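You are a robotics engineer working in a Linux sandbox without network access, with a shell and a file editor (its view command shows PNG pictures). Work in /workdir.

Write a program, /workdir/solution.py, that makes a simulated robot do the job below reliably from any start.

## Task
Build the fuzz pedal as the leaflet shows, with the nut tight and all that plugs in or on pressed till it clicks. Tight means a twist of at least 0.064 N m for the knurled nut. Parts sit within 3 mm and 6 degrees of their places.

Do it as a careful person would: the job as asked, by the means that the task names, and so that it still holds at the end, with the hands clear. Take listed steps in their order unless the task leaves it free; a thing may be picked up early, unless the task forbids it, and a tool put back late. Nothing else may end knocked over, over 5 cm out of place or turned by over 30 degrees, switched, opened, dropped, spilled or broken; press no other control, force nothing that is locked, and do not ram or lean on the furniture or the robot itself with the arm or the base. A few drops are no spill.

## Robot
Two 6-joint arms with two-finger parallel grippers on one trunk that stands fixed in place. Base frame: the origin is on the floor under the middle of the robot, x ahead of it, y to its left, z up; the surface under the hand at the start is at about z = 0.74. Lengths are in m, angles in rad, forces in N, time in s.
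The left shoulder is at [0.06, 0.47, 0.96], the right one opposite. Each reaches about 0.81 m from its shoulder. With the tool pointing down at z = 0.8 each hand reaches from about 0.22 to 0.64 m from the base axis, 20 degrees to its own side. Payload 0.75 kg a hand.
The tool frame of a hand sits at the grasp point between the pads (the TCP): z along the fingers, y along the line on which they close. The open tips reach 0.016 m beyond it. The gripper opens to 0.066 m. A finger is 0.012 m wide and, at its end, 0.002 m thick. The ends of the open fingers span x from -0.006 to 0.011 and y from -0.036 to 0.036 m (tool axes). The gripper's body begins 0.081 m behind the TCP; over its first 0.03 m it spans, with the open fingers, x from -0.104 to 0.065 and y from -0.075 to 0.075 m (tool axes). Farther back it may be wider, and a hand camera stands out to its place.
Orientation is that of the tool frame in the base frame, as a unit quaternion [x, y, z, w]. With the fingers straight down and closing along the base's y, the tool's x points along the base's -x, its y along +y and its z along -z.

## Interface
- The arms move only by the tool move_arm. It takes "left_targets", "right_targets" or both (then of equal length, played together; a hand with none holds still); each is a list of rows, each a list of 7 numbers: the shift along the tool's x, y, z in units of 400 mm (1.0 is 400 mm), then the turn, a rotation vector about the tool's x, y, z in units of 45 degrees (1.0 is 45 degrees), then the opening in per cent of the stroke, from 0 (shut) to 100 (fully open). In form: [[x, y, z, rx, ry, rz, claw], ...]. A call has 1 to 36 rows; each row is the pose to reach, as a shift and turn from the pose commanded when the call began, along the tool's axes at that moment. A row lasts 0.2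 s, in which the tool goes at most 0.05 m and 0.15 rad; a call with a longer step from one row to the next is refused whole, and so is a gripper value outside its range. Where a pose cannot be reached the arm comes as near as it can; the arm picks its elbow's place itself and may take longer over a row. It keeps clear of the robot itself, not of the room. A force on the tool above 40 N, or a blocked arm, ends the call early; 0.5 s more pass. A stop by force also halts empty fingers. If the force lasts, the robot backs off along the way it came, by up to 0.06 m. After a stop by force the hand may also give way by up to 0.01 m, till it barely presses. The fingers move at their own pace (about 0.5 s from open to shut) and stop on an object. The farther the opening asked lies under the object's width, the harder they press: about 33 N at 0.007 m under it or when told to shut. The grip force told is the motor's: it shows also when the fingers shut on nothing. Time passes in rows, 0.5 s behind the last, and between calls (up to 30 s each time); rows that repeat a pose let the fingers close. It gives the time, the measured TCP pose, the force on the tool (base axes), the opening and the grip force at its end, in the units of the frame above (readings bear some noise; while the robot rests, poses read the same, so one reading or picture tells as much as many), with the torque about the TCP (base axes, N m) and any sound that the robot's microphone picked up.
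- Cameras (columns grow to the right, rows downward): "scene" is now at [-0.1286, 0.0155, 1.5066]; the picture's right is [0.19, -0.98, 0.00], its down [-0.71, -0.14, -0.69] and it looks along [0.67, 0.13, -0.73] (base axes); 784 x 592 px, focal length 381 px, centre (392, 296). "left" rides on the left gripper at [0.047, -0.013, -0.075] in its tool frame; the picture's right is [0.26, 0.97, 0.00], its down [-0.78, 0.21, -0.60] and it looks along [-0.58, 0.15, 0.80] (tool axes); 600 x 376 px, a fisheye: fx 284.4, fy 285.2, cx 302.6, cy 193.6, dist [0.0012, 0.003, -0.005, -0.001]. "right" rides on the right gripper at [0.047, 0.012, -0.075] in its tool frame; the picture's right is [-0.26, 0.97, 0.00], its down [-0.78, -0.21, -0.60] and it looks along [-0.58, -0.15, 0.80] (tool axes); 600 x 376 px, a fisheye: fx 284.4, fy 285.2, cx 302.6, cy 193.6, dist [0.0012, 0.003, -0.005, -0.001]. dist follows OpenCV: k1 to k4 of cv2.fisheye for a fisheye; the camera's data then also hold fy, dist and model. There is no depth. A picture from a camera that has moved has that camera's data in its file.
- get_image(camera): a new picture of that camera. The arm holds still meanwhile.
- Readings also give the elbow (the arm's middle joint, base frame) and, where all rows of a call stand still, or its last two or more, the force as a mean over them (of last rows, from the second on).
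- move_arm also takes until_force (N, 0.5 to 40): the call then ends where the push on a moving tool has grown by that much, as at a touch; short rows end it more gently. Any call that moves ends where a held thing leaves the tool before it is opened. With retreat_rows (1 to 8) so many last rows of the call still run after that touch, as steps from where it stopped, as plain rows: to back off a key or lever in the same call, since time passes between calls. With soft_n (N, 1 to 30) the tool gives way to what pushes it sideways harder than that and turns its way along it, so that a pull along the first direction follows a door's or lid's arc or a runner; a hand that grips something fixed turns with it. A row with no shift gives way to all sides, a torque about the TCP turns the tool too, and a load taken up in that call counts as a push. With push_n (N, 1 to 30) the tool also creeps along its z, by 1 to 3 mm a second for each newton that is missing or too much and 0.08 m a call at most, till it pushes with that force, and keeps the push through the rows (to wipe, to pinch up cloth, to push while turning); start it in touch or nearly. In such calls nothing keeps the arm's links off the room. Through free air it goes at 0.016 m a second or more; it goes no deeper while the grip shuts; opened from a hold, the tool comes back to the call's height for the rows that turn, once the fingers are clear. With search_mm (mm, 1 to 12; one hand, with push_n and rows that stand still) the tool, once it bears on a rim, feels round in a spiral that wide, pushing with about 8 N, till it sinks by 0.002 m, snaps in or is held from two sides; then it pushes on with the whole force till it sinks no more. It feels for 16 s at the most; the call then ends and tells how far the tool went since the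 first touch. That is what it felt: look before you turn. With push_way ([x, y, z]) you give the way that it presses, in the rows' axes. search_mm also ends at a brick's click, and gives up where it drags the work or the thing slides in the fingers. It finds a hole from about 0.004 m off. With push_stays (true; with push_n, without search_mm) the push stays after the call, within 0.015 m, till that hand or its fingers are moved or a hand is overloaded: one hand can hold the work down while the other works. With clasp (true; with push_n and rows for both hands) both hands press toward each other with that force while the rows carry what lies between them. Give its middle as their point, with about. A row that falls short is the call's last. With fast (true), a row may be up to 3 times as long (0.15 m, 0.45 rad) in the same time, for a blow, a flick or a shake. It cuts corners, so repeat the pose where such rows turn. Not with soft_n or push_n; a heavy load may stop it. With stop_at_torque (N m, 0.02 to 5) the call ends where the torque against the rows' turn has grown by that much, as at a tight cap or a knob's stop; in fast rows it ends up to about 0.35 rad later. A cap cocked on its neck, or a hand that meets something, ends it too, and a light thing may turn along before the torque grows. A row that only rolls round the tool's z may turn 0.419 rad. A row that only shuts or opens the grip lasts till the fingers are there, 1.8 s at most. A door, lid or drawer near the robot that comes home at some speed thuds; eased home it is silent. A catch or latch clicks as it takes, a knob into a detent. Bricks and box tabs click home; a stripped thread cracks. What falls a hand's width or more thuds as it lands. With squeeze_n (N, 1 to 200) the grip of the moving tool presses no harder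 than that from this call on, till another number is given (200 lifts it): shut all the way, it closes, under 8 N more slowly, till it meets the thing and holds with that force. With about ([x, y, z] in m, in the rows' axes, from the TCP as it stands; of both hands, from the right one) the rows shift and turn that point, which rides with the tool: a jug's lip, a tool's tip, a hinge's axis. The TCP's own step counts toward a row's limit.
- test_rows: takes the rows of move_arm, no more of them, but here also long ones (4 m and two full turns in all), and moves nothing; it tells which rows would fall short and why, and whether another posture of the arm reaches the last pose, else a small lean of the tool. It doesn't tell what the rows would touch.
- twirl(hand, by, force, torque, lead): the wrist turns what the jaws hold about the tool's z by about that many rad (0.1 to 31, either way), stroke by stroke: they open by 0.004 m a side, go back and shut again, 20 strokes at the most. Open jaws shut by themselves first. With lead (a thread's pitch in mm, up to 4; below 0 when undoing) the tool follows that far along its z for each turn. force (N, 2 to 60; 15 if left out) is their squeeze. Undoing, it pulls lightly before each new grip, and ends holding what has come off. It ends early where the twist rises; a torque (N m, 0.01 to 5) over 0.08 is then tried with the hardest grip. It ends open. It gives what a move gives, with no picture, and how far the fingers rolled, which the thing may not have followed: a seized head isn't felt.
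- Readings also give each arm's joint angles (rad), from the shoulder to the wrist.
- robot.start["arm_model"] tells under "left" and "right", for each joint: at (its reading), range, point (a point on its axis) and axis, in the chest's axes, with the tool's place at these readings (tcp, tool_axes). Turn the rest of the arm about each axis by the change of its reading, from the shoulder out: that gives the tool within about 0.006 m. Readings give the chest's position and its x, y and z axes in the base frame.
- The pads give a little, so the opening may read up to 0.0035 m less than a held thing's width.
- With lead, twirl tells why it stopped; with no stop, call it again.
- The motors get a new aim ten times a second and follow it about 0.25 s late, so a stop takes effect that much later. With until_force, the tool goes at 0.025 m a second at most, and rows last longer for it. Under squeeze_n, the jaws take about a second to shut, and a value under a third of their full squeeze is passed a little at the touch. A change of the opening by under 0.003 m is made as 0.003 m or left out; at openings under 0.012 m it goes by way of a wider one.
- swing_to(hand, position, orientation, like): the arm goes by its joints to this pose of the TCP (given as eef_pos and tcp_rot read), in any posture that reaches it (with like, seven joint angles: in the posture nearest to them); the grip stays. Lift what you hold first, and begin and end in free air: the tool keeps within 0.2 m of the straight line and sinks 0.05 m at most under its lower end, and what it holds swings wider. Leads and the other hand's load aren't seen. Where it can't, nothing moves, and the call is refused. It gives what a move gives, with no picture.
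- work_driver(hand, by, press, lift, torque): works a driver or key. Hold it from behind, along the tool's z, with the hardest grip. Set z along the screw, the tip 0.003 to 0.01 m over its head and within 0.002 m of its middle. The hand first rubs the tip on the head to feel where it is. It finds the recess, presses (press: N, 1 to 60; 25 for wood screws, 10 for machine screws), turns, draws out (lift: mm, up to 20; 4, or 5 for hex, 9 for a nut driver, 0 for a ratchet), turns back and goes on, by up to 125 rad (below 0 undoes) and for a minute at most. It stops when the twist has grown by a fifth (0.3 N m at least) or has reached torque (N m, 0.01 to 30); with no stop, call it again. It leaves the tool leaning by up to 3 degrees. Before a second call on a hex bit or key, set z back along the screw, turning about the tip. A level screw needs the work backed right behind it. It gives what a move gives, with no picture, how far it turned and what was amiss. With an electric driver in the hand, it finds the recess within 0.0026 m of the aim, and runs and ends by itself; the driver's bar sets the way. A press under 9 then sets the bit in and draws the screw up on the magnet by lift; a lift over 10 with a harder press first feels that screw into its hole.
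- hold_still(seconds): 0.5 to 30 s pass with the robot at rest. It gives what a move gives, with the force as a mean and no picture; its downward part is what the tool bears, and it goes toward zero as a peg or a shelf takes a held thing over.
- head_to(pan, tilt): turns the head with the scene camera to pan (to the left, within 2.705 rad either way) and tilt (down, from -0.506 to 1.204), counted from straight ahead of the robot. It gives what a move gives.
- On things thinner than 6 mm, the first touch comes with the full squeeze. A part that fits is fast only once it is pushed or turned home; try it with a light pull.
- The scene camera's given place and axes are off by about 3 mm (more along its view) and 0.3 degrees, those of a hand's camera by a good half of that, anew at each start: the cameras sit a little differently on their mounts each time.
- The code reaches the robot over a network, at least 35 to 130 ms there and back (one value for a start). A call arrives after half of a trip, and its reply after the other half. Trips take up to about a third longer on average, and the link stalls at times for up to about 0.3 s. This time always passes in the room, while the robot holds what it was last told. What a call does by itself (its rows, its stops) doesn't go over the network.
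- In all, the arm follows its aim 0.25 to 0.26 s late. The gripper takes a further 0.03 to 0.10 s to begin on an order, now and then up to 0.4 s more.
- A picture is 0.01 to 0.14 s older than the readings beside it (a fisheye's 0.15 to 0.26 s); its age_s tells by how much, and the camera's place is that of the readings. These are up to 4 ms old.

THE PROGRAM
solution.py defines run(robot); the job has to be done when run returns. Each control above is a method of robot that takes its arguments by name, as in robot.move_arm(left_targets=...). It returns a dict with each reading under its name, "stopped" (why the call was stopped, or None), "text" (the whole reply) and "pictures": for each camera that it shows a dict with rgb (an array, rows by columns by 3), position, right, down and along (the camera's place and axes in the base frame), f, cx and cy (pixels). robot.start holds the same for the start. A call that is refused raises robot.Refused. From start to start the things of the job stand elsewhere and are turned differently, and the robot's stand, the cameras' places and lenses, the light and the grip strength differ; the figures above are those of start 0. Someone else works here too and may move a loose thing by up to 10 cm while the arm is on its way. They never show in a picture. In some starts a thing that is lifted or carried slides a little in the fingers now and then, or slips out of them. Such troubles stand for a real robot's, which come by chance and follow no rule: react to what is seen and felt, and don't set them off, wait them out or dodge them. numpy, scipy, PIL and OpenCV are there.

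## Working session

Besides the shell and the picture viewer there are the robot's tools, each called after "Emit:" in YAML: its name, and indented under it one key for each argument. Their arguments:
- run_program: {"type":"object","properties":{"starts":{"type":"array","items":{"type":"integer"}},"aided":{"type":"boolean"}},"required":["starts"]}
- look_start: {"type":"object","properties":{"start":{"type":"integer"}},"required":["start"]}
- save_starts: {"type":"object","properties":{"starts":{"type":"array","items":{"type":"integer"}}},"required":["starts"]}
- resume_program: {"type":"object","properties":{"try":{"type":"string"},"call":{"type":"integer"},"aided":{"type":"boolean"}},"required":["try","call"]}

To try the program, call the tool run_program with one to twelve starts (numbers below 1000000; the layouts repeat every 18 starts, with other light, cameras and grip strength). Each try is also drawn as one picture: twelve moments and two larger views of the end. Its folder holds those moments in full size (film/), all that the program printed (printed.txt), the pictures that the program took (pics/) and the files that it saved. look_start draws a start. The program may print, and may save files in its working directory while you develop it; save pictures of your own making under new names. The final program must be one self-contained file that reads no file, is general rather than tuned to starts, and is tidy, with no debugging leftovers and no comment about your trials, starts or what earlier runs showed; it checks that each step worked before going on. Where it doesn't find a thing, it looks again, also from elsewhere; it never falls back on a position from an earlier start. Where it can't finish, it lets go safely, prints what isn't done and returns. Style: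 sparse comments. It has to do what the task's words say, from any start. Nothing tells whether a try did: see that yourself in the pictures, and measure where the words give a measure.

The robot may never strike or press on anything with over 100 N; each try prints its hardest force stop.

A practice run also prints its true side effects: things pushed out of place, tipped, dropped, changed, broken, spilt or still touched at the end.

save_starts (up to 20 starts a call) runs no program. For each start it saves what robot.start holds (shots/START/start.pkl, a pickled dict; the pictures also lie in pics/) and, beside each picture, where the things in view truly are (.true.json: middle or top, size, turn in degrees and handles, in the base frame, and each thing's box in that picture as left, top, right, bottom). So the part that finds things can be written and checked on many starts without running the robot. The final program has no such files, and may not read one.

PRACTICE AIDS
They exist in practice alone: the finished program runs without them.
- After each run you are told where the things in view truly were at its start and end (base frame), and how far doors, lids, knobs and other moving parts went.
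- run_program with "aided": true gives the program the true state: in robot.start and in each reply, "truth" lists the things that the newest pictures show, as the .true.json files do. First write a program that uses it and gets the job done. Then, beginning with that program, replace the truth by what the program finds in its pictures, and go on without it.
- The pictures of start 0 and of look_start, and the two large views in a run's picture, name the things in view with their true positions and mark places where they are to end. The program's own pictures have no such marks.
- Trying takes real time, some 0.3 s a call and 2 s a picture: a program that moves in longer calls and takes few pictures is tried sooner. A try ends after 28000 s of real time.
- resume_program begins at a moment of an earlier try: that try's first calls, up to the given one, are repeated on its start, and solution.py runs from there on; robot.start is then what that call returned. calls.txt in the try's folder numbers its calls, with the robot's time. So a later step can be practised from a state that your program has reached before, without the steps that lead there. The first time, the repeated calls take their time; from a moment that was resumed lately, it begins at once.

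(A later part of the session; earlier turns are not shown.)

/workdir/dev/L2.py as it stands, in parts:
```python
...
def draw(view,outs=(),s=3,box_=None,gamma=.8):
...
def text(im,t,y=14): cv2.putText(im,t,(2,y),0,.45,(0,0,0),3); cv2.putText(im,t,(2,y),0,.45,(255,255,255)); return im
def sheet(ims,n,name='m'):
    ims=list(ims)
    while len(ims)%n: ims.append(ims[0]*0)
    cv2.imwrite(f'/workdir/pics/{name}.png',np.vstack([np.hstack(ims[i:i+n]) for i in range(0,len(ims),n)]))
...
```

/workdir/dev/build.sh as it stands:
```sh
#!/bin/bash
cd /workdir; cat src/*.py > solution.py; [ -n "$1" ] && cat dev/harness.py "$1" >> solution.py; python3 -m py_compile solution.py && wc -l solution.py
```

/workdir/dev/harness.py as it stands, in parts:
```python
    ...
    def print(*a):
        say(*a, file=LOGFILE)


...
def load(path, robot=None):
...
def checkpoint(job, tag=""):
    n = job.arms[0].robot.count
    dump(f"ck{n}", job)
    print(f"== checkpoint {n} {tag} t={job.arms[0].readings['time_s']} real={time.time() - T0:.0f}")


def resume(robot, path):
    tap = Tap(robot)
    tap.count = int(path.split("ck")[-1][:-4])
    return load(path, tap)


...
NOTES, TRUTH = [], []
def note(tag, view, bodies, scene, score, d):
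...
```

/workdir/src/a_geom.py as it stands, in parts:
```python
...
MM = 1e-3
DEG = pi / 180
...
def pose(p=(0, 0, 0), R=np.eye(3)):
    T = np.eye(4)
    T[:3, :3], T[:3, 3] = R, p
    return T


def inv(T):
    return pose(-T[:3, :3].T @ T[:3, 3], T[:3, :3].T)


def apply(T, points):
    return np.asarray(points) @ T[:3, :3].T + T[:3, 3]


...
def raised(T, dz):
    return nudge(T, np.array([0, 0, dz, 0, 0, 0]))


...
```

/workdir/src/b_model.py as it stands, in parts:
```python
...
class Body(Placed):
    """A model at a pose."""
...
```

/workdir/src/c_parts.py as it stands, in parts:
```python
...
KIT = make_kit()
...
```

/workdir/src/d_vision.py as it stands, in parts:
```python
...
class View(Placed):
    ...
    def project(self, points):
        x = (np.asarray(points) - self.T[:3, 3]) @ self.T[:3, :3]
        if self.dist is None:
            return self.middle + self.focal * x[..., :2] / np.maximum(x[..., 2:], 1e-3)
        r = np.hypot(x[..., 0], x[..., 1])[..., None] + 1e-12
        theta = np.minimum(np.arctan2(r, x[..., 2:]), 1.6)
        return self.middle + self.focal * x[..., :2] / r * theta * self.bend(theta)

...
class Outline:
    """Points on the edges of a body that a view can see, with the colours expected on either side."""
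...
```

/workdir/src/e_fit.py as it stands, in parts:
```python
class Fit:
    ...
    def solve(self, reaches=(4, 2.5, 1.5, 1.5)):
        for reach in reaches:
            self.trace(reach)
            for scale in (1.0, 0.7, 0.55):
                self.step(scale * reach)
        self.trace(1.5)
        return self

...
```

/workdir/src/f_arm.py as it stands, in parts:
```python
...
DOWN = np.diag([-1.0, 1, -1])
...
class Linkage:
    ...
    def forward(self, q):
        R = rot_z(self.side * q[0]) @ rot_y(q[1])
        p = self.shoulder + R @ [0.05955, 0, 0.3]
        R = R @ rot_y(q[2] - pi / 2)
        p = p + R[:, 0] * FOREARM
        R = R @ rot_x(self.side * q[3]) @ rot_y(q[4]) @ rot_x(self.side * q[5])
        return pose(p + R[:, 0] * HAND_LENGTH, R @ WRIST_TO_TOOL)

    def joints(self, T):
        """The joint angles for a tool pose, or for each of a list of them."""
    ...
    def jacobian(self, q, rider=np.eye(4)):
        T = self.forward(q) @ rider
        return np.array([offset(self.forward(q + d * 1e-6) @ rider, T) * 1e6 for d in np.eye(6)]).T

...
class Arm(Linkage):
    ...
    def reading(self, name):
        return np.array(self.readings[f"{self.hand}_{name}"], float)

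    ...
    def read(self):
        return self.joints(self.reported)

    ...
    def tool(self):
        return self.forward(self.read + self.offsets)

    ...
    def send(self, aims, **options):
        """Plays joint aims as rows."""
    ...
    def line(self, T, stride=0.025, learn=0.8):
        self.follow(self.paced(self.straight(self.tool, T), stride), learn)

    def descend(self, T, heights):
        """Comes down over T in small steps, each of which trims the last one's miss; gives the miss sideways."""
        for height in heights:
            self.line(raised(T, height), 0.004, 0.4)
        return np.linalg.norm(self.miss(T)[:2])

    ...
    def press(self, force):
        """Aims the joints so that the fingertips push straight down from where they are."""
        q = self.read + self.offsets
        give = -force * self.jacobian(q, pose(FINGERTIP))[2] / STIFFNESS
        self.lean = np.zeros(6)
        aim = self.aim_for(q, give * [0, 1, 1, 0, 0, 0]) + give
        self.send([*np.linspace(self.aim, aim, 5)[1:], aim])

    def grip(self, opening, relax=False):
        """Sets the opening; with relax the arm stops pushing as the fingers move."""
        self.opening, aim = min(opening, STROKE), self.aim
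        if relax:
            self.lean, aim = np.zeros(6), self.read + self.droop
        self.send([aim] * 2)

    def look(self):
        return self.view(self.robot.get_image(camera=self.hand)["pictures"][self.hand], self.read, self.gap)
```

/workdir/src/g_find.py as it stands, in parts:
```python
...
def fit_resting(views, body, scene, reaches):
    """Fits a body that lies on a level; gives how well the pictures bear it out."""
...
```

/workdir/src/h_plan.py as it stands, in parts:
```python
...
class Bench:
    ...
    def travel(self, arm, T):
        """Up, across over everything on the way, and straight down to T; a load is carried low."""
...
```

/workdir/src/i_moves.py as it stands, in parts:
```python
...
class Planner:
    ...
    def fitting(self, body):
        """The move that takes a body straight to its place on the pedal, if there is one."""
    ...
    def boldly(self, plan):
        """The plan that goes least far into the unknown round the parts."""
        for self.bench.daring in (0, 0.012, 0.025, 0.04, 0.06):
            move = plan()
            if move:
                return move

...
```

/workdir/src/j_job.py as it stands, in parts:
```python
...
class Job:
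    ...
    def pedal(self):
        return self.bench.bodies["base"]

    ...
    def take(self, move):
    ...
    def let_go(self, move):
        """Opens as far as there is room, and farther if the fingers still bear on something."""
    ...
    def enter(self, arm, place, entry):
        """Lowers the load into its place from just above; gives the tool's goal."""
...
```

```bash
cd /workdir && cut -c1-400 runs/036_start14/log.txt | head -90
```

```text
  note 0 locate nut score 0.67 d [ 0.24  0.92 -0.09] [-0.    0.12  3.63]
take right nut miss [0.01 0.89 0.7 ] tilt 0
gap 0.0196 0.0206 33.1 miss [-0.45  0.32  1.3 ]
  note 1 inspect True nut score 0.56 d [1.28 0.16 0.07] [-0.03  0.04 -0.12]
   slid? 0.22 0.22 [ 1.2  -0.04  0.62  0.52  1.26 -0.63]
  note 2 inspect True nut score 0.22 d [1.38 0.11 0.05] [0.06 0.17 0.18]
  note 3 sight base score 0.71 d [0.61 0.49 0.28] [ 0.83 -0.03 -0.28]
      load on pedal [-3.    3.49 21.47  0.02  1.68 -0.05]
   slid? 0.24 0.27 [ 1.28 -0.12  0.65  1.07  1.9   0.08]
  note 4 inspect True nut score 0.24 d [1.4  0.07 0.05] [0.18 0.24 0.11]
  note 5 sight base score 0.73 d [ 0.04  0.17 -0.45] [ 0.32  0.18 -0.21]
      load on pedal [ 1.21 -1.69 22.36 -0.42  0.25  0.04]
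   [638 move_arm] heard: pop
ENTER [-0.46 -0.73 15.08] [-0.84 -0.37  1.05] [-4.5 -4.1  5.8]
  note 6 on base score 0.00 d [0. 0. 0.] [0. 0. 0.]
[('pedal co', [0.425, -0.075, 0.76], 66.0, 0), ('knurled ', [0.446, -0.084, 0.788], -143.0, 1)]
== checkpoint 639 nut on t=1026.4 real=50
   [640 twirl] fingers rolled: 4.887 | strokes: 9
TWIRL [ 2.19  4.89 -3.66] [-4.7 -4.2  0.4] [0.01 0.03 0.05] [0.77 0.86 1.09 0.06 1.17 2.67] 0.0518
  note 7 twirled base score 0.00 d [0. 0. 0.] [0. 0. 0.]
[('pedal co', [0.426, -0.074, 0.76], 66.0, 0), ('knurled ', [0.446, -0.084, 0.788], -64.0, 0)]
   [642 twirl] fingers rolled: 4.643 | strokes: 5 | stopped: the twist at the wrist rose to the torque asked for
TWIRL [-2.24  3.24 -7.31] [-1.7 -1.2  0. ] [0.   0.09 0.01] [0.76 0.87 1.1  0.09 1.17 2.04] 0.0655
  note 8 twirled base score 0.00 d [0. 0. 0.] [0. 0. 0.]
[('pedal co', [0.427, -0.074, 0.76], 66.0, 0), ('knurled ', [0.446, -0.083, 0.788], 43.0, 0)]
   [644 twirl] fingers rolled: 6.283 | strokes: 7
TWIRL [-0.35  2.98 -6.81] [0.2 1.1 0.4] [-0.01 -0.06  0.03] [0.76 0.87 1.09 0.09 1.16 1.41] 0.0661
  note 9 twirled base score 0.00 d [0. 0. 0.] [0. 0. 0.]
[('pedal co', [0.428, -0.074, 0.76], 67.0, 0), ('knurled ', [0.448, -0.082, 0.787], 90.0, 0)]
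   [646 twirl] fingers rolled: 6.283 | strokes: 6
TWIRL [ 3.94  4.2  -7.43] [2.1 1.9 3.2] [-0.11 -0.04  0.  ] [ 0.76  0.89  1.06  0.08  1.16 -0.1 ] 0.0658
  note 10 twirled base score 0.00 d [0. 0. 0.] [0. 0. 0.]
[('pedal co', [0.429, -0.075, 0.76], 67.0, 0), ('knurled ', [0.449, -0.083, 0.786], 134.0, 0)]
```

```bash
cd /workdir && cat > dev/nutlib.py <<'E'
np.set_printoptions(precision=3, suppress=True, linewidth=200)
def truth_of(*names):
    return [(t['name'][:8],t['centre'],t['yaw'],t['tilt']) for t in TRUTH if any(n in t['name'] for n in names)]
def roll(arm, angle, **kw):
    aim=arm.aim+np.eye(6)[5]*arm.side*angle
    arm.send([aim,aim], **kw)
def state(arm,T,tag):
    print(tag,'tcp',(arm.tool[:3,3]-T[:3,3])*1e3,'lag',round((arm.aim-arm.read)[5]*1e3,1),'q5',round(arm.read[5],3),'F',arm.reading('ft_force'),'Mz',arm.reading('moment')[2],'gap',arm.gap)
def seen(job,arm):
    note("on", arm.look(), [job.pedal], [], 0, np.zeros(6)); print('    ',truth_of('knurled','cover','foot'))
E
cat dev/nutlib.py > dev/x9.py; cat >> dev/x9.py <<'E'
def run(robot):
    job=resume(robot,'/workdir/runs/035_start14/ck623.pkl')
    body=job.bench.bodies['nut']
    move=job.planner.boldly(lambda: job.planner.fitting(body))
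    job.take(move); arm=move.arm
    place=raised(inv(job.pedal.T)@move.goal,0.0110)
    T=job.enter(arm,place,0.0095)
    seen(job,arm)
    job.let_go(move)
    arm.line(raised(arm.tool,0.02),learn=0)
    seen(job,arm)
    checkpoint(job,'nut on')
    axis=apply(job.pedal.T,KIT['nut'].place[:3,3])+[0,0,0.0079+0.003+0.0166]
    q=arm.joints(pose(axis,DOWN)); q[5]=-2.4*arm.side
    T=arm.forward(q)
    arm.opening=0.030
    job.bench.travel(arm,raised(T,0.02))
    arm.descend(T,np.array([15,11,7,4,2,0])*MM)
    state(arm,T,'down'); seen(job,arm)
    for i in range(8):
        arm.grip(0); state(arm,T,'grip')
        arm.press(5); state(arm,T,'press')
        for k in range(3):
            roll(arm,pi/2); state(arm,T,'  roll')
        arm.grip(0.030,relax=True); state(arm,T,'open')
        roll(arm,-1.5*pi); seen(job,arm)
    checkpoint(job,'run down')
E
dev/build.sh dev/x9.py
```

```text
1996 solution.py
```

Emit:
resume_program:
  try: "035_start14"
  call: 623
  aided: true

```text
start 14: the program ran to its end; ended at 1174 s after 91 calls; force stops 0; side effects: none; picture: runs/037_start14/film.png
truly, at the start (base frame, m): pedal base middle [0.448, -0.029, 0.75], turned -95.0 degrees; pedal cover middle [0.45, -0.141, 0.755], turned -92.0 degrees; switch washer middle [0.509, -0.262, 0.754], turned -95.0 degrees; circuit board middle [0.476, 0.102, 0.756], turned -90.0 degrees; pedal battery middle [0.286, 0.044, 0.748], turned -92.0 degrees; transistor middle [0.531, 0.194, 0.745], turned 131.0 degrees; transistor middle [0.61, 0.267, 0.745], turned 57.0 degrees; white jack socket middle [0.515, 0.037, 0.747], turned -37.0 degrees; black jack socket middle [0.577, -0.106, 0.747], turned -117.0 degrees; red potentiometer middle [0.33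, 0.216, 0.748], turned -110.0 degrees; yellow potentiometer middle [0.349, 0.061, 0.748], turned 174.0 degrees; blue potentiometer middle [0.38, 0.16, 0.748], turned -167.0 degrees; foot switch middle [0.337, -0.152, 0.748], turned -78.0 degrees; knurled nut middle [0.341, -0.257, 0.744], turned 126.0 degrees; red knob middle [0.453, -0.27, 0.748], turned -64.0 degrees; yellow knob middle [0.356, -0.205, 0.748], turned -82.0 degrees
truly, at the end (base frame, m): pedal base middle [0.425, -0.076, 0.75], turned 65.0 degrees; pedal cover middle [0.425, -0.075, 0.76], turned 65.0 degrees; switch washer middle [0.445, -0.085, 0.776], turned -155.0 degrees; red potentiometer middle [0.37, -0.065, 0.773], turned -115.0 degrees; blue potentiometer middle [0.398, -0.063, 0.773], turned 65.0 degrees; foot switch middle [0.445, -0.085, 0.778], turned 64.0 degrees; knurled nut middle [0.445, -0.085, 0.784], turned -45.0 degrees; red knob middle [0.453, -0.27, 0.748], turned -64.0 degrees; yellow knob middle [0.356, -0.205, 0.748], turned -82.0 degrees; blue knob middle [0.594, 0.069, 0.748], turned 138.0 degrees; switch topper middle [0.274, -0.199, 0.746], turned -34.0 degrees; thumb nut middle [0.424, 0.602, 0.906], turned -90.0 degrees; guard cage middle [0.424, 0.67, 0.857], turned -90.0 degrees; valve shield middle [0.424, 0.67, 0.838], turned -90.0 degrees; parts rest middle [0.479, 0.094, 0.746], turned -89.0 degrees; washer rest middle [0.509, -0.262, 0.746], turned -95.0 degrees
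```

```bash
cd /workdir && grep -v -E "note|slid" runs/037_start14/log.txt | cut -c1-190 | head -90
```

```text
take right nut miss [-0.023 -0.231  0.346] tilt 0
gap 0.0196 0.0206 32.7 miss [ 0.249 -0.569  0.958]
      load on pedal [-2.104  3.856 16.897 -0.109  1.608  0.869]
      load on pedal [ 0.911 -1.167 18.659 -0.214 -0.073 -0.155]
ENTER [-0.444  0.634 12.174] [-1.505 -0.032 -2.307] [-0.9 -0.6  2.1]
     [('pedal co', [0.425, -0.075, 0.76], 66.0, 0), ('foot swi', [0.446, -0.084, 0.777], 67.0, 1), ('knurled ', [0.445, -0.084, 0.788], -144.0, 1)]
let go 0.0305 0.0
     [('pedal co', [0.425, -0.075, 0.76], 66.0, 0), ('foot swi', [0.446, -0.084, 0.777], 67.0, 0), ('knurled ', [0.446, -0.084, 0.788], -144.0, 0)]
== checkpoint 642 nut on t=1028.4 real=14
down tcp [ 0.022 -0.493 -0.853] lag -6.0 q5 -2.384 F [-1.9 -2.   2.1] Mz -0.06 gap 0.0305
     [('pedal co', [0.425, -0.075, 0.76], 66.0, 0), ('foot swi', [0.446, -0.084, 0.777], 67.0, 0), ('knurled ', [0.446, -0.084, 0.788], -144.0, 0)]
grip tcp [ 0.01  -0.291 -0.869] lag -3.1 q5 -2.387 F [-3.6 -2.3  1.7] Mz -0.02 gap 0.019
press tcp [ 0.196 -0.088 -1.085] lag 0.8 q5 -2.388 F [-1.2 -1.7  8.1] Mz -0.05 gap 0.019
  roll tcp [-0.41  -0.685 -1.479] lag 10.3 q5 -0.827 F [ 2.3  4.3 10.3] Mz 0.09 gap 0.019
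  roll tcp [-0.892 -0.191 -1.766] lag 12.6 q5 0.742 F [ 0.4 -0.4 10. ] Mz 0.08 gap 0.019
  roll tcp [-0.501  0.515 -2.281] lag 10.0 q5 2.315 F [1.9 1.4 9.3] Mz 0.1 gap 0.019
open tcp [-1.995 -1.113 -6.522] lag -1.8 q5 2.317 F [-1.  0. -2.] Mz 0.0 gap 0.03
     [('pedal co', [0.425, -0.075, 0.76], 66.0, 0), ('foot swi', [0.446, -0.084, 0.777], 67.0, 0), ('knurled ', [0.446, -0.084, 0.787], -52.0, 0)]
grip tcp [-0.399  0.106 -4.654] lag -3.6 q5 -2.394 F [1.8 1.7 0.1] Mz -0.01 gap 0.0199
press tcp [-0.313  0.409 -5.07 ] lag 0.5 q5 -2.395 F [ 2.4  2.6 12.5] Mz 0.03 gap 0.0199
  roll tcp [-0.417  0.314 -5.27 ] lag 11.9 q5 -0.836 F [3.  1.5 9.7] Mz 0.07 gap 0.0199
  roll tcp [-0.206  0.107 -5.554] lag 12.0 q5 0.735 F [ 0.7 -0.3 10.3] Mz 0.06 gap 0.0199
  roll tcp [-0.308  0.003 -5.853] lag 7.9 q5 2.31 F [-0.6 -1.7  9.9] Mz 0.07 gap 0.0199
open tcp [-0.813 -1.099 -9.017] lag -3.9 q5 2.314 F [ 2.4  2.1 -1.6] Mz 0.0 gap 0.0297
     [('pedal co', [0.425, -0.075, 0.76], 66.0, 0), ('foot swi', [0.446, -0.084, 0.777], 67.0, 0), ('knurled ', [0.446, -0.084, 0.787], 39.0, 0)]
grip tcp [-0.63  -0.495 -7.554] lag -4.8 q5 -2.398 F [3.4 3.9 1.8] Mz -0.08 gap 0.019
press tcp [-0.529 -0.194 -7.955] lag -0.7 q5 -2.398 F [1.7 1.6 9.8] Mz -0.02 gap 0.019
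  roll tcp [-0.525 -0.093 -8.15 ] lag 4.1 q5 -0.832 F [0.8 1.  7.2] Mz 0.03 gap 0.019
   [670 move_arm] heard: pop
  roll tcp [-0.335 -0.394 -8.354] lag 11.9 q5 0.731 F [ 2.3 -0.1  9.1] Mz 0.1 gap 0.019
  roll tcp [-0.549 -0.694 -8.662] lag 10.9 q5 2.303 F [1.  1.  9.7] Mz 0.1 gap 0.019
   [672 move_arm] heard: snap
open tcp [ -1.456  -1.806 -11.831] lag -4.4 q5 2.307 F [ 0.1  1.3 -0.9] Mz -0.03 gap 0.03
     [('pedal co', [0.425, -0.075, 0.76], 66.0, 0), ('foot swi', [0.446, -0.084, 0.777], 66.0, 0), ('knurled ', [0.446, -0.084, 0.786], 130.0, 0)]
grip tcp [ -1.543  -1.812 -10.727] lag 0.0 q5 -2.41 F [-1.3 -1.  -0.4] Mz -0.03 gap 0.0202
press tcp [ -1.561  -1.702 -11.538] lag 1.7 q5 -2.412 F [3.  2.7 9.5] Mz -0.01 gap 0.0202
  roll tcp [ -1.251  -1.307 -11.932] lag 10.4 q5 -0.85 F [3.2 3.3 8.6] Mz 0.09 gap 0.0202
   [678 move_arm] heard: pop
  roll tcp [ -1.334  -1.413 -12.112] lag 4.2 q5 0.727 F [-0.5 -1.   7.9] Mz 0.07 gap 0.0202
  roll tcp [ -1.841  -1.313 -12.022] lag 2.4 q5 2.3 F [-0.9 -0.5  7. ] Mz 0.08 gap 0.0202
   [680 move_arm] heard: snap
open tcp [ -3.235  -1.024 -11.925] lag -1.1 q5 2.301 F [-2.  -1.1 -1. ] Mz -0.06 gap 0.0302
     [('pedal co', [0.426, -0.076, 0.76], 65.0, 0), ('foot swi', [0.445, -0.086, 0.777], 65.0, 0), ('knurled ', [0.445, -0.086, 0.785], -139.0, 0)]
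grip tcp [ -1.635  -1.321 -10.232] lag 0.9 q5 -2.414 F [-1.8 -2.2  4.5] Mz -0.02 gap 0.0196
   [684 move_arm] heard: pop
press tcp [-0.958 -1.111 -9.561] lag 3.5 q5 -2.418 F [-1.7 -0.6  8.7] Mz -0.03 gap 0.019
  roll tcp [-1.539 -1.42  -9.837] lag 8.6 q5 -0.852 F [-1.  -1.   8.5] Mz 0.08 gap 0.019
  roll tcp [ -2.028  -0.922 -10.132] lag 6.5 q5 0.721 F [-0.6  0.1  7.6] Mz 0.08 gap 0.019
  roll tcp [ -1.519  -0.518 -10.226] lag 3.0 q5 2.295 F [0.2 1.3 6.9] Mz 0.1 gap 0.019
open tcp [ -0.03    0.293 -10.147] lag 0.5 q5 2.294 F [ 3.6  3.4 -0.9] Mz -0.01 gap 0.03
     [('pedal co', [0.425, -0.076, 0.76], 65.0, 0), ('foot swi', [0.444, -0.085, 0.778], 64.0, 0), ('knurled ', [0.444, -0.085, 0.786], -49.0, 0)]
grip tcp [ 0.38  -0.403 -9.827] lag -5.8 q5 -2.412 F [0.8 1.8 0.1] Mz -0.08 gap 0.0196
press tcp [  0.161  -0.5   -10.242] lag 0.7 q5 -2.413 F [-2.3 -2.1  8. ] Mz -0.06 gap 0.0196
  roll tcp [ -0.52   -2.433 -10.398] lag 8.4 q5 -0.85 F [-4.5 -3.2  9.3] Mz 0.1 gap 0.0196
  roll tcp [ -3.194  -0.734 -10.202] lag 7.4 q5 0.722 F [-0.7  0.  10.9] Mz 0.09 gap 0.019
  roll tcp [ -1.592   1.893 -10.134] lag 8.6 q5 2.291 F [0.6 0.9 6. ] Mz 0.07 gap 0.019
open tcp [ -1.008   1.696 -11.733] lag 0.7 q5 2.29 F [ 4.1  4.8 -1.6] Mz -0.02 gap 0.03
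     [('pedal co', [0.425, -0.076, 0.76], 65.0, 0), ('foot swi', [0.445, -0.085, 0.778], 65.0, 0), ('knurled ', [0.445, -0.085, 0.785], 54.0, 0)]
grip tcp [ -1.076  -0.015 -10.981] lag -4.3 q5 -2.417 F [-1.7 -2.6  0. ] Mz -0.06 gap 0.0207
press tcp [ -0.895  -0.012 -11.497] lag 1.1 q5 -2.418 F [-0.8 -0.4  6. ] Mz -0.02 gap 0.0207
  roll tcp [ -1.777  -0.328 -12.172] lag 4.2 q5 -0.851 F [ 2.4  2.2 10.9] Mz 0.14 gap 0.0207
  roll tcp [ -2.777  -0.342 -12.175] lag 6.9 q5 0.717 F [0.8 0.2 9.9] Mz 0.14 gap 0.0207
  roll tcp [ -2.281   0.873 -12.095] lag 9.3 q5 2.286 F [ 2.6  2.3 12.3] Mz 0.1 gap 0.0207
open tcp [ -2.941   1.357 -10.18 ] lag -1.0 q5 2.286 F [-4.  -3.6  0. ] Mz -0.02 gap 0.0297
     [('pedal co', [0.425, -0.075, 0.76], 65.0, 0), ('foot swi', [0.445, -0.085, 0.778], 64.0, 0), ('knurled ', [0.445, -0.085, 0.784], -145.0, 0)]
grip tcp [ -1.391   0.48  -11.8  ] lag -2.9 q5 -2.424 F [ 0.3  0.2 -0.2] Mz 0.01 gap 0.0199
press tcp [ -1.306   0.396 -12.208] lag -0.9 q5 -2.424 F [ 1.7  3.6 10.2] Mz -0.01 gap 0.0199
  roll tcp [ -2.104   0.585 -12.211] lag 15.9 q5 -0.87 F [ 1.5 -0.1  8.7] Mz 0.11 gap 0.0199
  roll tcp [ -2.312  -0.638 -12.106] lag 5.2 q5 0.712 F [-1.4  0.5  8.3] Mz 0.09 gap 0.0199
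  roll tcp [ -1.802   0.37  -12.208] lag 10.6 q5 2.277 F [ 1.5  1.5 11.4] Mz 0.1 gap 0.0199
open tcp [ -3.276  -0.548 -11.379] lag -2.8 q5 2.28 F [-2.4 -2.5 -0.8] Mz 0.01 gap 0.03
     [('pedal co', [0.425, -0.075, 0.76], 65.0, 0), ('foot swi', [0.445, -0.085, 0.778], 64.0, 0), ('knurled ', [0.445, -0.085, 0.784], -45.0, 0)]
== checkpoint 714 run down t=1173.5 real=114
```

```bash
cd /workdir && cat >> dev/nutlib.py <<'E'
def state(arm,T,tag):
    print(tag,'tcp',np.round((arm.tool[:3,3]-T[:3,3])*1e3,1),'tilt',np.round(arm.tool[:2,2]/DEG,1),'lag',round((arm.aim-arm.read)[5]*1e3,1),'q5',round(arm.read[5],2),'Fz',arm.reading('ft_force')[2],'Mz',arm.reading('moment')[2],'gap',arm.gap,arm.reading('grip_force'))
def seen(job,arm):
    note("on", arm.look(), [job.pedal], [], 0, np.zeros(6)); print('    ',[(t['name'][:2],t['centre'][2],t['yaw'],t['tilt']) for t in TRUTH if any(n in t['name'] for n in ('knurled','cover','foot'))])
E
cat dev/nutlib.py > dev/x9.py; cat >> dev/x9.py <<'E'
def run(robot):
    job=resume(robot,'/workdir/runs/037_start14/ck642.pkl'); arm=job.active
    axis=apply(job.pedal.T,KIT['nut'].place[:3,3])+[0,0,0.0079+0.0035+0.0166]
    q=arm.joints(pose(axis,DOWN)); q[5]=-2.4*arm.side
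    T=arm.forward(q)
    arm.opening=0.030
    job.bench.travel(arm,raised(T,0.02))
    arm.descend(T,np.array([15,11,7,4,2,0])*MM)
    state(arm,T,'down'); seen(job,arm)
    down=np.linalg.solve(arm.jacobian(q),[0,0,-MM,0,0,0]); turn=np.eye(6)[5]*arm.side
    base=arm.aim
    for i in range(12):
        arm.opening=0; arm.send([base]*2,squeeze_n=8); state(arm,T,'grip')
        arm.send([base+1.2*down]*2)
        n=3 if i<8 else 9
        for k in range(1,n+1):
            a=base+(1.2+0.75*k/n)*down+turn*1.5*pi*k/n
            arm.send([a,a]); state(arm,T,'  roll')
            if arm.reading('moment')[2]>0.2: break
        base=base+0.75*down*k/n
        arm.send([base+turn*(1.5*pi*k/n-0.005)]*2)
        arm.grip(0.030)
        arm.send([base]*2); state(arm,T,'back'); seen(job,arm)
        if i==7: arm.base=base; checkpoint(job,'run down')
        if k<n: break
    arm.base=base; checkpoint(job,'end')
E
dev/build.sh dev/x9.py
```

```text
1999 solution.py
```

Emit:
resume_program:
  try: "037_start14"
  call: 642
  aided: true

```text
start 14: the program crashed; ended at 1198 s after 90 calls; force stops 0; side effects: fz nut is still touched; picture: runs/038_start14/film.png
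truly, at the start (base frame, m): pedal base middle [0.448, -0.029, 0.75], turned -95.0 degrees; pedal cover middle [0.45, -0.141, 0.755], turned -92.0 degrees; switch washer middle [0.509, -0.262, 0.754], turned -95.0 degrees; circuit board middle [0.476, 0.102, 0.756], turned -90.0 degrees; pedal battery middle [0.286, 0.044, 0.748], turned -92.0 degrees; transistor middle [0.531, 0.194, 0.745], turned 131.0 degrees; transistor middle [0.61, 0.267, 0.745], turned 57.0 degrees; white jack socket middle [0.515, 0.037, 0.747], turned -37.0 degrees; black jack socket middle [0.577, -0.106, 0.747], turned -117.0 degrees; red potentiometer middle [0.33, 0.216, 0.748], turned -110.0 degrees; yellow potentiometer middle [0.349, 0.061, 0.748], turned 174.0 degrees; blue potentiometer middle [0.38, 0.16, 0.748], turned -167.0 degrees; foot switch middle [0.337, -0.152, 0.748], turned -78.0 degrees; knurled nut middle [0.341, -0.257, 0.744], turned 126.0 degrees; red knob middle [0.453, -0.27, 0.748], turned -64.0 degrees; yellow knob middle [0.356, -0.205, 0.748], turned -82.0 degrees
truly, at the end (base frame, m): pedal base middle [0.427, -0.073, 0.75], turned 67.0 degrees; pedal cover middle [0.427, -0.073, 0.761], turned 67.0 degrees; red potentiometer middle [0.372, -0.064, 0.773], turned -114.0 degrees; yellow potentiometer middle [0.383, -0.039, 0.773], turned -113.0 degrees; blue potentiometer middle [0.399, -0.061, 0.773], turned 66.0 degrees; knurled nut middle [0.448, -0.084, 0.784], turned -135.0 degrees; red knob middle [0.453, -0.27, 0.748], turned -64.0 degrees; yellow knob middle [0.356, -0.205, 0.748], turned -82.0 degrees; blue knob middle [0.594, 0.069, 0.748], turned 138.0 degrees; switch topper middle [0.274, -0.199, 0.746], turned -34.0 degrees; thumb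 nut middle [0.424, 0.602, 0.906], turned -90.0 degrees; guard cage middle [0.424, 0.67, 0.857], turned -90.0 degrees; parts rest middle [0.479, 0.094, 0.746], turned -89.0 degrees; valve shield middle [0.424, 0.67, 0.838], turned -90.0 degrees; scrap tray middle [0.377, 0.442, 0.755], turned -90.0 degrees; washer rest middle [0.509, -0.262, 0.746], turned -95.0 degrees
Traceback (most recent call last):
  File "solution.py", line 1991, in run
    arm.send([a,a]); state(arm,T,'  roll')
    ~~~~~~~~^^^^^^^
  File "solution.py", line 1951, in logged_send
    text = plain_send(self, aims, **options)
  File "solution.py", line 837, in send
    raise Trouble(reply["stopped"] or "a pose was out of reach")
<run_path>.Trouble: stopped in row 5 (right hand): the held thing left the tool; the commanded pose is now the measured one
```

```bash
cd /workdir && grep -v -E "note|slid" runs/038_start14/log.txt | cut -c1-190 | head -120
```

```text
down tcp [ 0.1 -0.8 -0.7] tilt [ 0.  -0.1] lag 5.0 q5 -2.39 Fz 0.9 Mz 0.01 gap 0.0305 0.1
     [('pe', 0.76, 66.0, 0), ('fo', 0.777, 67.0, 0), ('kn', 0.788, -144.0, 0)]
grip tcp [ 1.7  0.3 -0.1] tilt [0.3 0.1] lag 3.4 q5 -2.38 Fz 2.1 Mz 0.02 gap 0.0196 8.9
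   [653 move_arm] heard: pop
  roll tcp [ 0.5  0.3 -0.6] tilt [ 0. -0.] lag 13.9 q5 -0.82 Fz 2.9 Mz 0.05 gap 0.0196 9.3
  roll tcp [ 0.7  0.8 -0.9] tilt [ 0.1 -0.2] lag 3.1 q5 0.76 Fz 2.4 Mz 0.05 gap 0.0196 8.6
  roll tcp [ 1.   1.5 -1.2] tilt [ 0.1 -0.2] lag 5.3 q5 2.33 Fz 1.4 Mz 0.09 gap 0.0196 8.7
back tcp [ 0.8  2.  -1.7] tilt [ 0.  -0.1] lag -2.1 q5 -2.38 Fz 0.5 Mz -0.07 gap 0.0297 0.0
     [('pe', 0.76, 66.0, 0), ('fo', 0.778, 66.0, 0), ('kn', 0.789, -48.0, 0)]
grip tcp [ 1.7  1.7 -2.9] tilt [ 0.4 -0.1] lag -1.6 q5 -2.38 Fz 0.3 Mz -0.02 gap 0.0202 7.1
  roll tcp [ 1.1  0.7 -3.2] tilt [ 0.1 -0.2] lag 9.7 q5 -0.82 Fz 1.4 Mz 0.08 gap 0.0199 5.6
  roll tcp [ 0.4  1.4 -3.2] tilt [ 0.  -0.3] lag 8.0 q5 0.75 Fz 1.6 Mz 0.03 gap 0.0196 4.6
  roll tcp [ 0.5  1.7 -4.1] tilt [ 0.1 -0.2] lag 3.1 q5 2.33 Fz 0.3 Mz 0.09 gap 0.0196 4.9
back tcp [ 1.6  3.2 -4. ] tilt [0.5 0.2] lag -8.5 q5 -2.37 Fz -0.3 Mz -0.04 gap 0.0297 0.0
     [('pe', 0.76, 67.0, 0), ('fo', 0.778, 67.0, 0), ('kn', 0.788, 64.0, 0)]
grip tcp [ 0.8  1.5 -4. ] tilt [ 0.  -0.3] lag -1.7 q5 -2.38 Fz 1.1 Mz -0.05 gap 0.0204 7.5
  roll tcp [ 0.9  0.8 -5.3] tilt [ 0.1 -0.2] lag 2.2 q5 -0.81 Fz 0.9 Mz 0.05 gap 0.0196 5.3
  roll tcp [ 0.3  1.  -5.4] tilt [ 0.  -0.4] lag 5.4 q5 0.75 Fz 0.2 Mz 0.05 gap 0.0196 5.7
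  roll tcp [ 0.6  2.  -6.1] tilt [ 0.2 -0.2] lag 6.1 q5 2.32 Fz 1.9 Mz 0.05 gap 0.0199 6.1
back tcp [ 0.7  1.6 -5.8] tilt [ 0.1 -0.2] lag -3.5 q5 -2.38 Fz 0.1 Mz -0.05 gap 0.0297 0.1
     [('pe', 0.76, 67.0, 0), ('fo', 0.778, 67.0, 0), ('kn', 0.787, 170.0, 0)]
grip tcp [ 0.3  1.  -5.6] tilt [-0.1 -0.4] lag -3.6 q5 -2.38 Fz -0.1 Mz 0.01 gap 0.0204 8.1
  roll tcp [ 0.3  0.6 -6.4] tilt [-0.  -0.2] lag 11.9 q5 -0.82 Fz 0.5 Mz 0.08 gap 0.0196 6.0
  roll tcp [ 0.8  1.3 -6.5] tilt [ 0.1 -0.3] lag 3.9 q5 0.76 Fz 1.5 Mz 0.05 gap 0.0196 6.1
  roll tcp [ 0.2  1.8 -7.4] tilt [ 0.1 -0.2] lag 7.4 q5 2.32 Fz 0.7 Mz 0.04 gap 0.0196 6.0
back tcp [ 0.7  1.6 -7.3] tilt [ 0.  -0.3] lag -7.6 q5 -2.37 Fz -0.9 Mz -0.04 gap 0.0297 0.0
     [('pe', 0.76, 67.0, 0), ('fo', 0.778, 65.0, 0), ('kn', 0.786, -86.0, 0)]
grip tcp [ 0.   1.  -6.6] tilt [-0.1 -0.4] lag 0.2 q5 -2.38 Fz -1.2 Mz 0.05 gap 0.0204 7.3
  roll tcp [ 1.   0.2 -7.2] tilt [-0.  -0.4] lag 3.1 q5 -0.81 Fz 1.4 Mz 0.01 gap 0.0196 9.1
  roll tcp [ 0.1  1.1 -7.2] tilt [-0.1 -0.4] lag 6.3 q5 0.75 Fz 0.4 Mz 0.07 gap 0.0196 9.0
  roll tcp [ 0.5  1.6 -7.9] tilt [ 0.1 -0.3] lag 0.7 q5 2.33 Fz -0.1 Mz 0.06 gap 0.0196 9.1
back tcp [ 0.2  1.4 -7.9] tilt [ 0.  -0.3] lag -7.9 q5 -2.37 Fz 0.5 Mz -0.07 gap 0.0297 0.2
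     [('pe', 0.76, 67.0, 0), ('fo', 0.778, 67.0, 0), ('kn', 0.786, 24.0, 0)]
grip tcp [ 0.9  1.6 -7.9] tilt [ 0.1 -0.3] lag -4.3 q5 -2.38 Fz 1.3 Mz 0.03 gap 0.0204 8.1
  roll tcp [ 0.7  1.2 -8. ] tilt [-0.  -0.2] lag 8.8 q5 -0.82 Fz 0.4 Mz 0.04 gap 0.0204 8.1
  roll tcp [ 0.9  1.4 -8.5] tilt [ 0.2 -0.3] lag 5.0 q5 0.76 Fz 0.1 Mz 0.08 gap 0.0196 6.2
  roll tcp [ 0.5  1.  -8.8] tilt [-0.  -0.2] lag 8.9 q5 2.32 Fz 0.4 Mz 0.01 gap 0.0196 5.7
back tcp [ 0.4  1.2 -9.1] tilt [ 0.  -0.3] lag -1.2 q5 -2.38 Fz 0.3 Mz -0.04 gap 0.0297 0.1
     [('pe', 0.76, 67.0, 0), ('fo', 0.778, 65.0, 0), ('kn', 0.785, 130.0, 0)]
grip tcp [-0.3  0.8 -8.9] tilt [-0.2 -0.4] lag -2.6 q5 -2.38 Fz -1.0 Mz -0.01 gap 0.0204 7.3
  roll tcp [ 0.4  1.5 -9.3] tilt [ 0.1 -0.2] lag 8.2 q5 -0.82 Fz 0.4 Mz 0.04 gap 0.0196 5.4
  roll tcp [ 0.9  1.5 -9.2] tilt [ 0.2 -0.3] lag 0.9 q5 0.76 Fz 0.5 Mz 0.06 gap 0.0196 5.6
  roll tcp [  0.1   1.1 -10.2] tilt [-0.  -0.2] lag 8.4 q5 2.32 Fz 0.9 Mz 0.07 gap 0.0196 5.3
back tcp [ 2.1  2.9 -8.9] tilt [0.5 0.2] lag -3.0 q5 -2.38 Fz 0.0 Mz -0.03 gap 0.0297 0.0
     [('pe', 0.76, 67.0, 0), ('fo', 0.778, 65.0, 0), ('kn', 0.784, -122.0, 0)]
grip tcp [ 1.5  1.4 -8.9] tilt [ 0.1 -0.3] lag -1.2 q5 -2.38 Fz 1.2 Mz -0.01 gap 0.0204 7.8
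  roll tcp [  1.    0.9 -10.1] tilt [-0.  -0.2] lag 9.8 q5 -0.82 Fz 1.4 Mz 0.08 gap 0.0196 5.7
  roll tcp [  0.3   1.3 -10.3] tilt [-0.  -0.2] lag 5.9 q5 0.75 Fz 1.6 Mz 0.03 gap 0.0196 5.6
  roll tcp [  0.6   1.5 -10.3] tilt [ 0.1 -0.2] lag 1.3 q5 2.33 Fz 1.3 Mz 0.04 gap 0.0196 5.3
back tcp [  0.8   1.8 -10.2] tilt [ 0.  -0.2] lag -4.3 q5 -2.38 Fz -0.7 Mz -0.04 gap 0.0297 0.0
     [('pe', 0.76, 67.0, 0), ('fo', 0.778, 68.0, 0), ('kn', 0.784, -11.0, 0)]
== checkpoint 722 run down t=1181.9 real=126
grip tcp [  1.1   1.9 -10.2] tilt [ 0.1 -0.2] lag -3.1 q5 -2.38 Fz -1.0 Mz -0.02 gap 0.0204 7.9
  roll tcp [  1.4   1.4 -10.4] tilt [ 0.2 -0.3] lag 0.3 q5 -1.86 Fz 0.6 Mz 0.07 gap 0.0204 8.3
  roll tcp [  1.5   0.9 -10.5] tilt [ 0.2 -0.2] lag 7.3 q5 -1.34 Fz 1.8 Mz 0.04 gap 0.0204 8.0
  roll tcp [  1.1   1.2 -10.1] tilt [ 0.1 -0.2] lag 2.3 q5 -0.81 Fz -0.8 Mz 0.05 gap 0.0204 7.6
  roll tcp [  1.    2.  -10.3] tilt [ 0.1 -0.1] lag 8.4 q5 -0.3 Fz 0.2 Mz 0.03 gap 0.0196 5.7
  roll tcp [ -0.1   1.3 -10.2] tilt [-0.1 -0.2] lag 12.8 q5 0.22 Fz 1.4 Mz 0.17 gap 0.0202 6.9
  roll tcp [ -1.8   2.4 -10.2] tilt [-0.2 -0.4] lag 3.4 q5 0.76 Fz 3.0 Mz 0.04 gap 0.0196 6.0
  roll tcp [ -3.9   5.6 -10.2] tilt [-0.2 -0.1] lag 3.3 q5 1.28 Fz 3.5 Mz -0.01 gap 0.0171 7.0
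   [732 move_arm] stopped in row 5 (right hand): the held thing left the tool; the commanded pose is now the measured one
```

```bash
cd /workdir && cat dev/nutlib.py > dev/x9.py; cat >> dev/x9.py <<'E'
def run(robot):
    job=resume(robot,'/workdir/runs/038_start14/ck722.pkl'); arm=job.active
    arm.line(raised(arm.tool,0.02),learn=0)
    v=arm.look(); fit_resting([v],job.pedal,[],(6,4,2.5,1.5))
    axis=apply(job.pedal.T,KIT['nut'].place[:3,3])+[0,0,0.0166]
    q=arm.joints(pose(axis,DOWN)); q[5]=-2.4*arm.side
    T=arm.forward(q)
    down=np.linalg.solve(arm.jacobian(q),[0,0,-MM,0,0,0]); turn=np.eye(6)[5]*arm.side
    for i,(h,n) in enumerate([(6,3),(5,3),(4,16),(3.5,16),(3,16)]):
        arm.line(raised(T,h*MM+0.012))
        arm.descend(T,(np.array([8,5,2,0])+h)*MM); state(arm,T,'down')
        arm.opening=0; arm.send([arm.aim]*2,squeeze_n=200); state(arm,T,'grip')
        arm.press(14); state(arm,T,'press')
        base=arm.aim; over=0; k=0; angle=0
        while angle<1.5*pi-.01:
            angle+=0.02 if over else 1.5*pi/n
            a=base+angle/(2*pi)*down+turn*angle
            arm.send([a,a]); state(arm,T,'  roll')
            if over or arm.reading('moment')[2]>0.25: over+=1
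            if over>4: break
        arm.lean=np.zeros(6); arm.send([arm.read+arm.droop*[1,1,1,1,1,0]]*2)
        arm.grip(0.030); state(arm,T,'open')
        arm.line(raised(arm.tool,0.008),learn=0)
        arm.send([arm.aim-turn*angle]*2); seen(job,arm)
        checkpoint(job,'stroke')
        if over: break
E
dev/build.sh dev/x9.py
```

```text
1999 solution.py
```

Emit:
resume_program:
  try: "038_start14"
  call: 722
  aided: true

```text
start 14: the program crashed; ended at 1201 s after 12 calls; force stops 0; side effects: fz nut is still touched; fz washer does not stay where it was left; picture: runs/039_start14/film.png
truly, at the start (base frame, m): pedal base middle [0.448, -0.029, 0.75], turned -95.0 degrees; pedal cover middle [0.45, -0.141, 0.755], turned -92.0 degrees; switch washer middle [0.509, -0.262, 0.754], turned -95.0 degrees; circuit board middle [0.476, 0.102, 0.756], turned -90.0 degrees; pedal battery middle [0.286, 0.044, 0.748], turned -92.0 degrees; transistor middle [0.531, 0.194, 0.745], turned 131.0 degrees; transistor middle [0.61, 0.267, 0.745], turned 57.0 degrees; white jack socket middle [0.515, 0.037, 0.747], turned -37.0 degrees; black jack socket middle [0.577, -0.106, 0.747], turned -117.0 degrees; red potentiometer middle [0.33, 0.216, 0.748], turned -110.0 degrees; yellow potentiometer middle [0.349, 0.061, 0.748], turned 174.0 degrees; blue potentiometer middle [0.38, 0.16, 0.748], turned -167.0 degrees; foot switch middle [0.337, -0.152, 0.748], turned -78.0 degrees; knurled nut middle [0.341, -0.257, 0.744], turned 126.0 degrees; red knob middle [0.453, -0.27, 0.748], turned -64.0 degrees; yellow knob middle [0.356, -0.205, 0.748], turned -82.0 degrees
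truly, at the end (base frame, m): pedal base middle [0.426, -0.074, 0.75], turned 67.0 degrees; pedal cover middle [0.427, -0.075, 0.76], turned 67.0 degrees; red potentiometer middle [0.371, -0.065, 0.773], turned -114.0 degrees; yellow potentiometer middle [0.382, -0.04, 0.773], turned -113.0 degrees; blue potentiometer middle [0.399, -0.062, 0.773], turned 66.0 degrees; red knob middle [0.453, -0.27, 0.748], turned -64.0 degrees; yellow knob middle [0.356, -0.205, 0.748], turned -82.0 degrees; blue knob middle [0.594, 0.069, 0.748], turned 138.0 degrees; switch topper middle [0.274, -0.199, 0.746], turned -34.0 degrees; thumb nut middle [0.424, 0.602, 0.906], turned -90.0 degrees; guard cage middle [0.424, 0.67, 0.857], turned -90.0 degrees; parts rest middle [0.479, 0.094, 0.746], turned -89.0 degrees; valve shield middle [0.424, 0.67, 0.838], turned -90.0 degrees; scrap tray middle [0.377, 0.442, 0.755], turned -90.0 degrees; washer rest middle [0.509, -0.262, 0.746], turned -95.0 degrees; new valve middle [0.517, 0.475, 0.786], turned -90.0 degrees
Traceback (most recent call last):
  File "solution.py", line 1991, in run
    arm.send([a,a]); state(arm,T,'  roll')
    ~~~~~~~~^^^^^^^
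  File "solution.py", line 1951, in logged_send
    text = plain_send(self, aims, **options)
  File "solution.py", line 837, in send
    raise Trouble(reply["stopped"] or "a pose was out of reach")
<run_path>.Trouble: stopped in row 7 (right hand): the held thing left the tool; the commanded pose is now the measured one
```

```bash
cd /workdir && grep -v -E "note|slid" runs/039_start14/log.txt | sed 's/gap.*//; s/tilt \[[^]]*\] //' | cut -c1-190 | head -120
```

```text
down tcp [1.  1.6 7.1] lag -2.3 q5 -2.39 Fz -1.0 Mz -0.03 
grip tcp [0.8 1.1 7.7] lag -2.9 q5 -2.39 Fz -0.2 Mz 0.01 
press tcp [-0.1  0.7  5.9] lag 3.2 q5 -2.39 Fz 15.0 Mz 0.02 
  roll tcp [-0.2  0.2  2.6] lag 3.5 q5 -0.82 Fz 11.9 Mz 0.07 
  roll tcp [-5.4  0.   0.7] lag 7.1 q5 0.75 Fz 13.7 Mz 0.22 
   [734 move_arm] stopped in row 7 (right hand): the held thing left the tool; the commanded pose is now the measured one
```

```bash
cd /workdir && cat dev/nutlib.py > dev/x9.py; cat >> dev/x9.py <<'E'
def run(robot):
    job=resume(robot,'/workdir/runs/038_start14/ck722.pkl'); arm=job.active
    arm.line(raised(arm.tool,0.015),learn=0)
    turn=np.eye(6)[5]*arm.side
    for i,(h,n) in enumerate([(5,3),(4,3),(3.5,16),(3,16),(3,16),(3,16)]):
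        v=arm.look(); s=fit_resting([v],job.pedal,[],(6,4,2.5,1.5))
        axis=apply(job.pedal.T,KIT['nut'].place[:3,3])
        q=arm.joints(pose(axis,DOWN)); q[5]=-2.4*arm.side
        R=arm.forward(q)[:3,:3]; T=pose(axis-R@[0.002,0,0.0166],R)
        down=np.linalg.solve(arm.jacobian(q),[0,0,-MM,0,0,0])
        arm.line(raised(T,h*MM+0.012))
        arm.descend(T,(np.array([8,5,2,0])+h)*MM); state(arm,T,'down'); print('   nut in tool',apply(inv(arm.tool),axis)*1e3, s)
        arm.opening=0; arm.send([arm.aim]*2,squeeze_n=200); state(arm,T,'grip')
        arm.press(6); state(arm,T,'press')
        base=arm.aim; over=0; k=0; angle=0
        while angle<1.5*pi-.01:
            angle+=0.02 if over else 1.5*pi/n
            a=base+angle/(2*pi)*down+turn*angle
            arm.send([a,a]); state(arm,T,'  roll')
            if over or arm.reading('moment')[2]>0.25: over+=1
            if over>4: break
        arm.lean=np.zeros(6); arm.send([arm.read+arm.droop*[1,1,1,1,1,0]]*2)
        arm.grip(0.030); state(arm,T,'open')
        arm.line(raised(arm.tool,0.012),learn=0)
        arm.send([arm.aim-turn*angle]*2); seen(job,arm)
        checkpoint(job,'stroke')
        if over: break
E
dev/build.sh dev/x9.py
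```

```text
2000 solution.py
```

Emit:
resume_program:
  try: "038_start14"
  call: 722
  aided: true

```text
start 14: the program crashed; ended at 1200 s after 12 calls; force stops 0; side effects: fz nut is still touched; picture: runs/040_start14/film.png
truly, at the start (base frame, m): pedal base middle [0.448, -0.029, 0.75], turned -95.0 degrees; pedal cover middle [0.45, -0.141, 0.755], turned -92.0 degrees; switch washer middle [0.509, -0.262, 0.754], turned -95.0 degrees; circuit board middle [0.476, 0.102, 0.756], turned -90.0 degrees; pedal battery middle [0.286, 0.044, 0.748], turned -92.0 degrees; transistor middle [0.531, 0.194, 0.745], turned 131.0 degrees; transistor middle [0.61, 0.267, 0.745], turned 57.0 degrees; white jack socket middle [0.515, 0.037, 0.747], turned -37.0 degrees; black jack socket middle [0.577, -0.106, 0.747], turned -117.0 degrees; red potentiometer middle [0.33, 0.216, 0.748], turned -110.0 degrees; yellow potentiometer middle [0.349, 0.061, 0.748], turned 174.0 degrees; blue potentiometer middle [0.38, 0.16, 0.748], turned -167.0 degrees; foot switch middle [0.337, -0.152, 0.748], turned -78.0 degrees; knurled nut middle [0.341, -0.257, 0.744], turned 126.0 degrees; red knob middle [0.453, -0.27, 0.748], turned -64.0 degrees; yellow knob middle [0.356, -0.205, 0.748], turned -82.0 degrees
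truly, at the end (base frame, m): pedal base middle [0.426, -0.074, 0.75], turned 67.0 degrees; pedal cover middle [0.427, -0.074, 0.76], turned 67.0 degrees; red potentiometer middle [0.371, -0.065, 0.773], turned -114.0 degrees; yellow potentiometer middle [0.382, -0.04, 0.773], turned -113.0 degrees; blue potentiometer middle [0.399, -0.062, 0.773], turned 66.0 degrees; red knob middle [0.453, -0.27, 0.748], turned -64.0 degrees; yellow knob middle [0.356, -0.205, 0.748], turned -82.0 degrees; blue knob middle [0.594, 0.069, 0.748], turned 138.0 degrees; switch topper middle [0.274, -0.199, 0.746], turned -34.0 degrees; thumb nut middle [0.424, 0.602, 0.906], turned -90.0 degrees; guard cage middle [0.424, 0.67, 0.857], turned -90.0 degrees; parts rest middle [0.479, 0.094, 0.746], turned -89.0 degrees; valve shield middle [0.424, 0.67, 0.838], turned -90.0 degrees; washer rest middle [0.509, -0.262, 0.746], turned -95.0 degrees; scrap tray middle [0.377, 0.442, 0.755], turned -90.0 degrees; new valve middle [0.517, 0.475, 0.786], turned -90.0 degrees
Traceback (most recent call last):
  File "solution.py", line 1992, in run
    arm.send([a,a]); state(arm,T,'  roll')
    ~~~~~~~~^^^^^^^
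  File "solution.py", line 1951, in logged_send
    text = plain_send(self, aims, **options)
  File "solution.py", line 837, in send
    raise Trouble(reply["stopped"] or "a pose was out of reach")
<run_path>.Trouble: stopped in row 7 (right hand): the held thing left the tool; the commanded pose is now the measured one
```

```bash
cd /workdir && grep -v -E "note|slid" runs/040_start14/log.txt | sed 's/gap.*//; s/tilt \[[^]]*\] //' | cut -c1-190 | head -120
```

```text
down tcp [0.3 0.5 3.8] lag -5.9 q5 -2.38 Fz 1.2 Mz 0.0 
   nut in tool [ 1.676  0.456 20.381] 0.5484348048948594
grip tcp [0.5 0.8 3.8] lag -6.1 q5 -2.38 Fz 0.7 Mz -0.03 
press tcp [0.7 1.  3.4] lag 0.5 q5 -2.38 Fz 10.3 Mz -0.04 
  roll tcp [1.7 2.6 3.4] lag 8.8 q5 -0.82 Fz 5.9 Mz 0.05 
  roll tcp [-0.3  0.7  0.8] lag 8.1 q5 0.75 Fz 7.5 Mz 0.13 
   [734 move_arm] stopped in row 7 (right hand): the held thing left the tool; the commanded pose is now the measured one
```

```bash
cd /workdir && export OMP_NUM_THREADS=1 && cat > dev/zoom.py <<'E'
exec(open('/workdir/dev/L2.py').read()); exec(open('/workdir/dev/harness.py').read())
# zoom.py part RUN:k ...   zooms on a part's place on the pedal
part=sys.argv[1]; ims=[]
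for a in sys.argv[2:]:
    r,k=a.split(':'); run=glob.glob(f'/workdir/runs/{r}*')[0]
    tag,view,bodies,scene,score=load(f'{run}/note{k}.pkl')
    T=bodies[0].T@KIT[part].place; b=Body(part,KIT[part].model,T)
    O=[Outline(view,b,[])] if os.environ.get('O') else []
    ims.append(text(draw(view,O,5,(view.project(b.centre),420,420)),a))
sheet(ims,min(3,len(ims)))
E
O=1 python3 dev/zoom.py nut 037:7 038:0 038:4 038:8 037:16 035:18; ls runs/040_start14/film
```

```text
00_1182s.png
01_1182s.png
02_1182s.png
03_1182s.png
04_1182s.png
05_1182s.png
06_1200s.png
07_1200s.png
08_1200s.png
09_1200s.png
10_1200s.png
11_1200s.png
```

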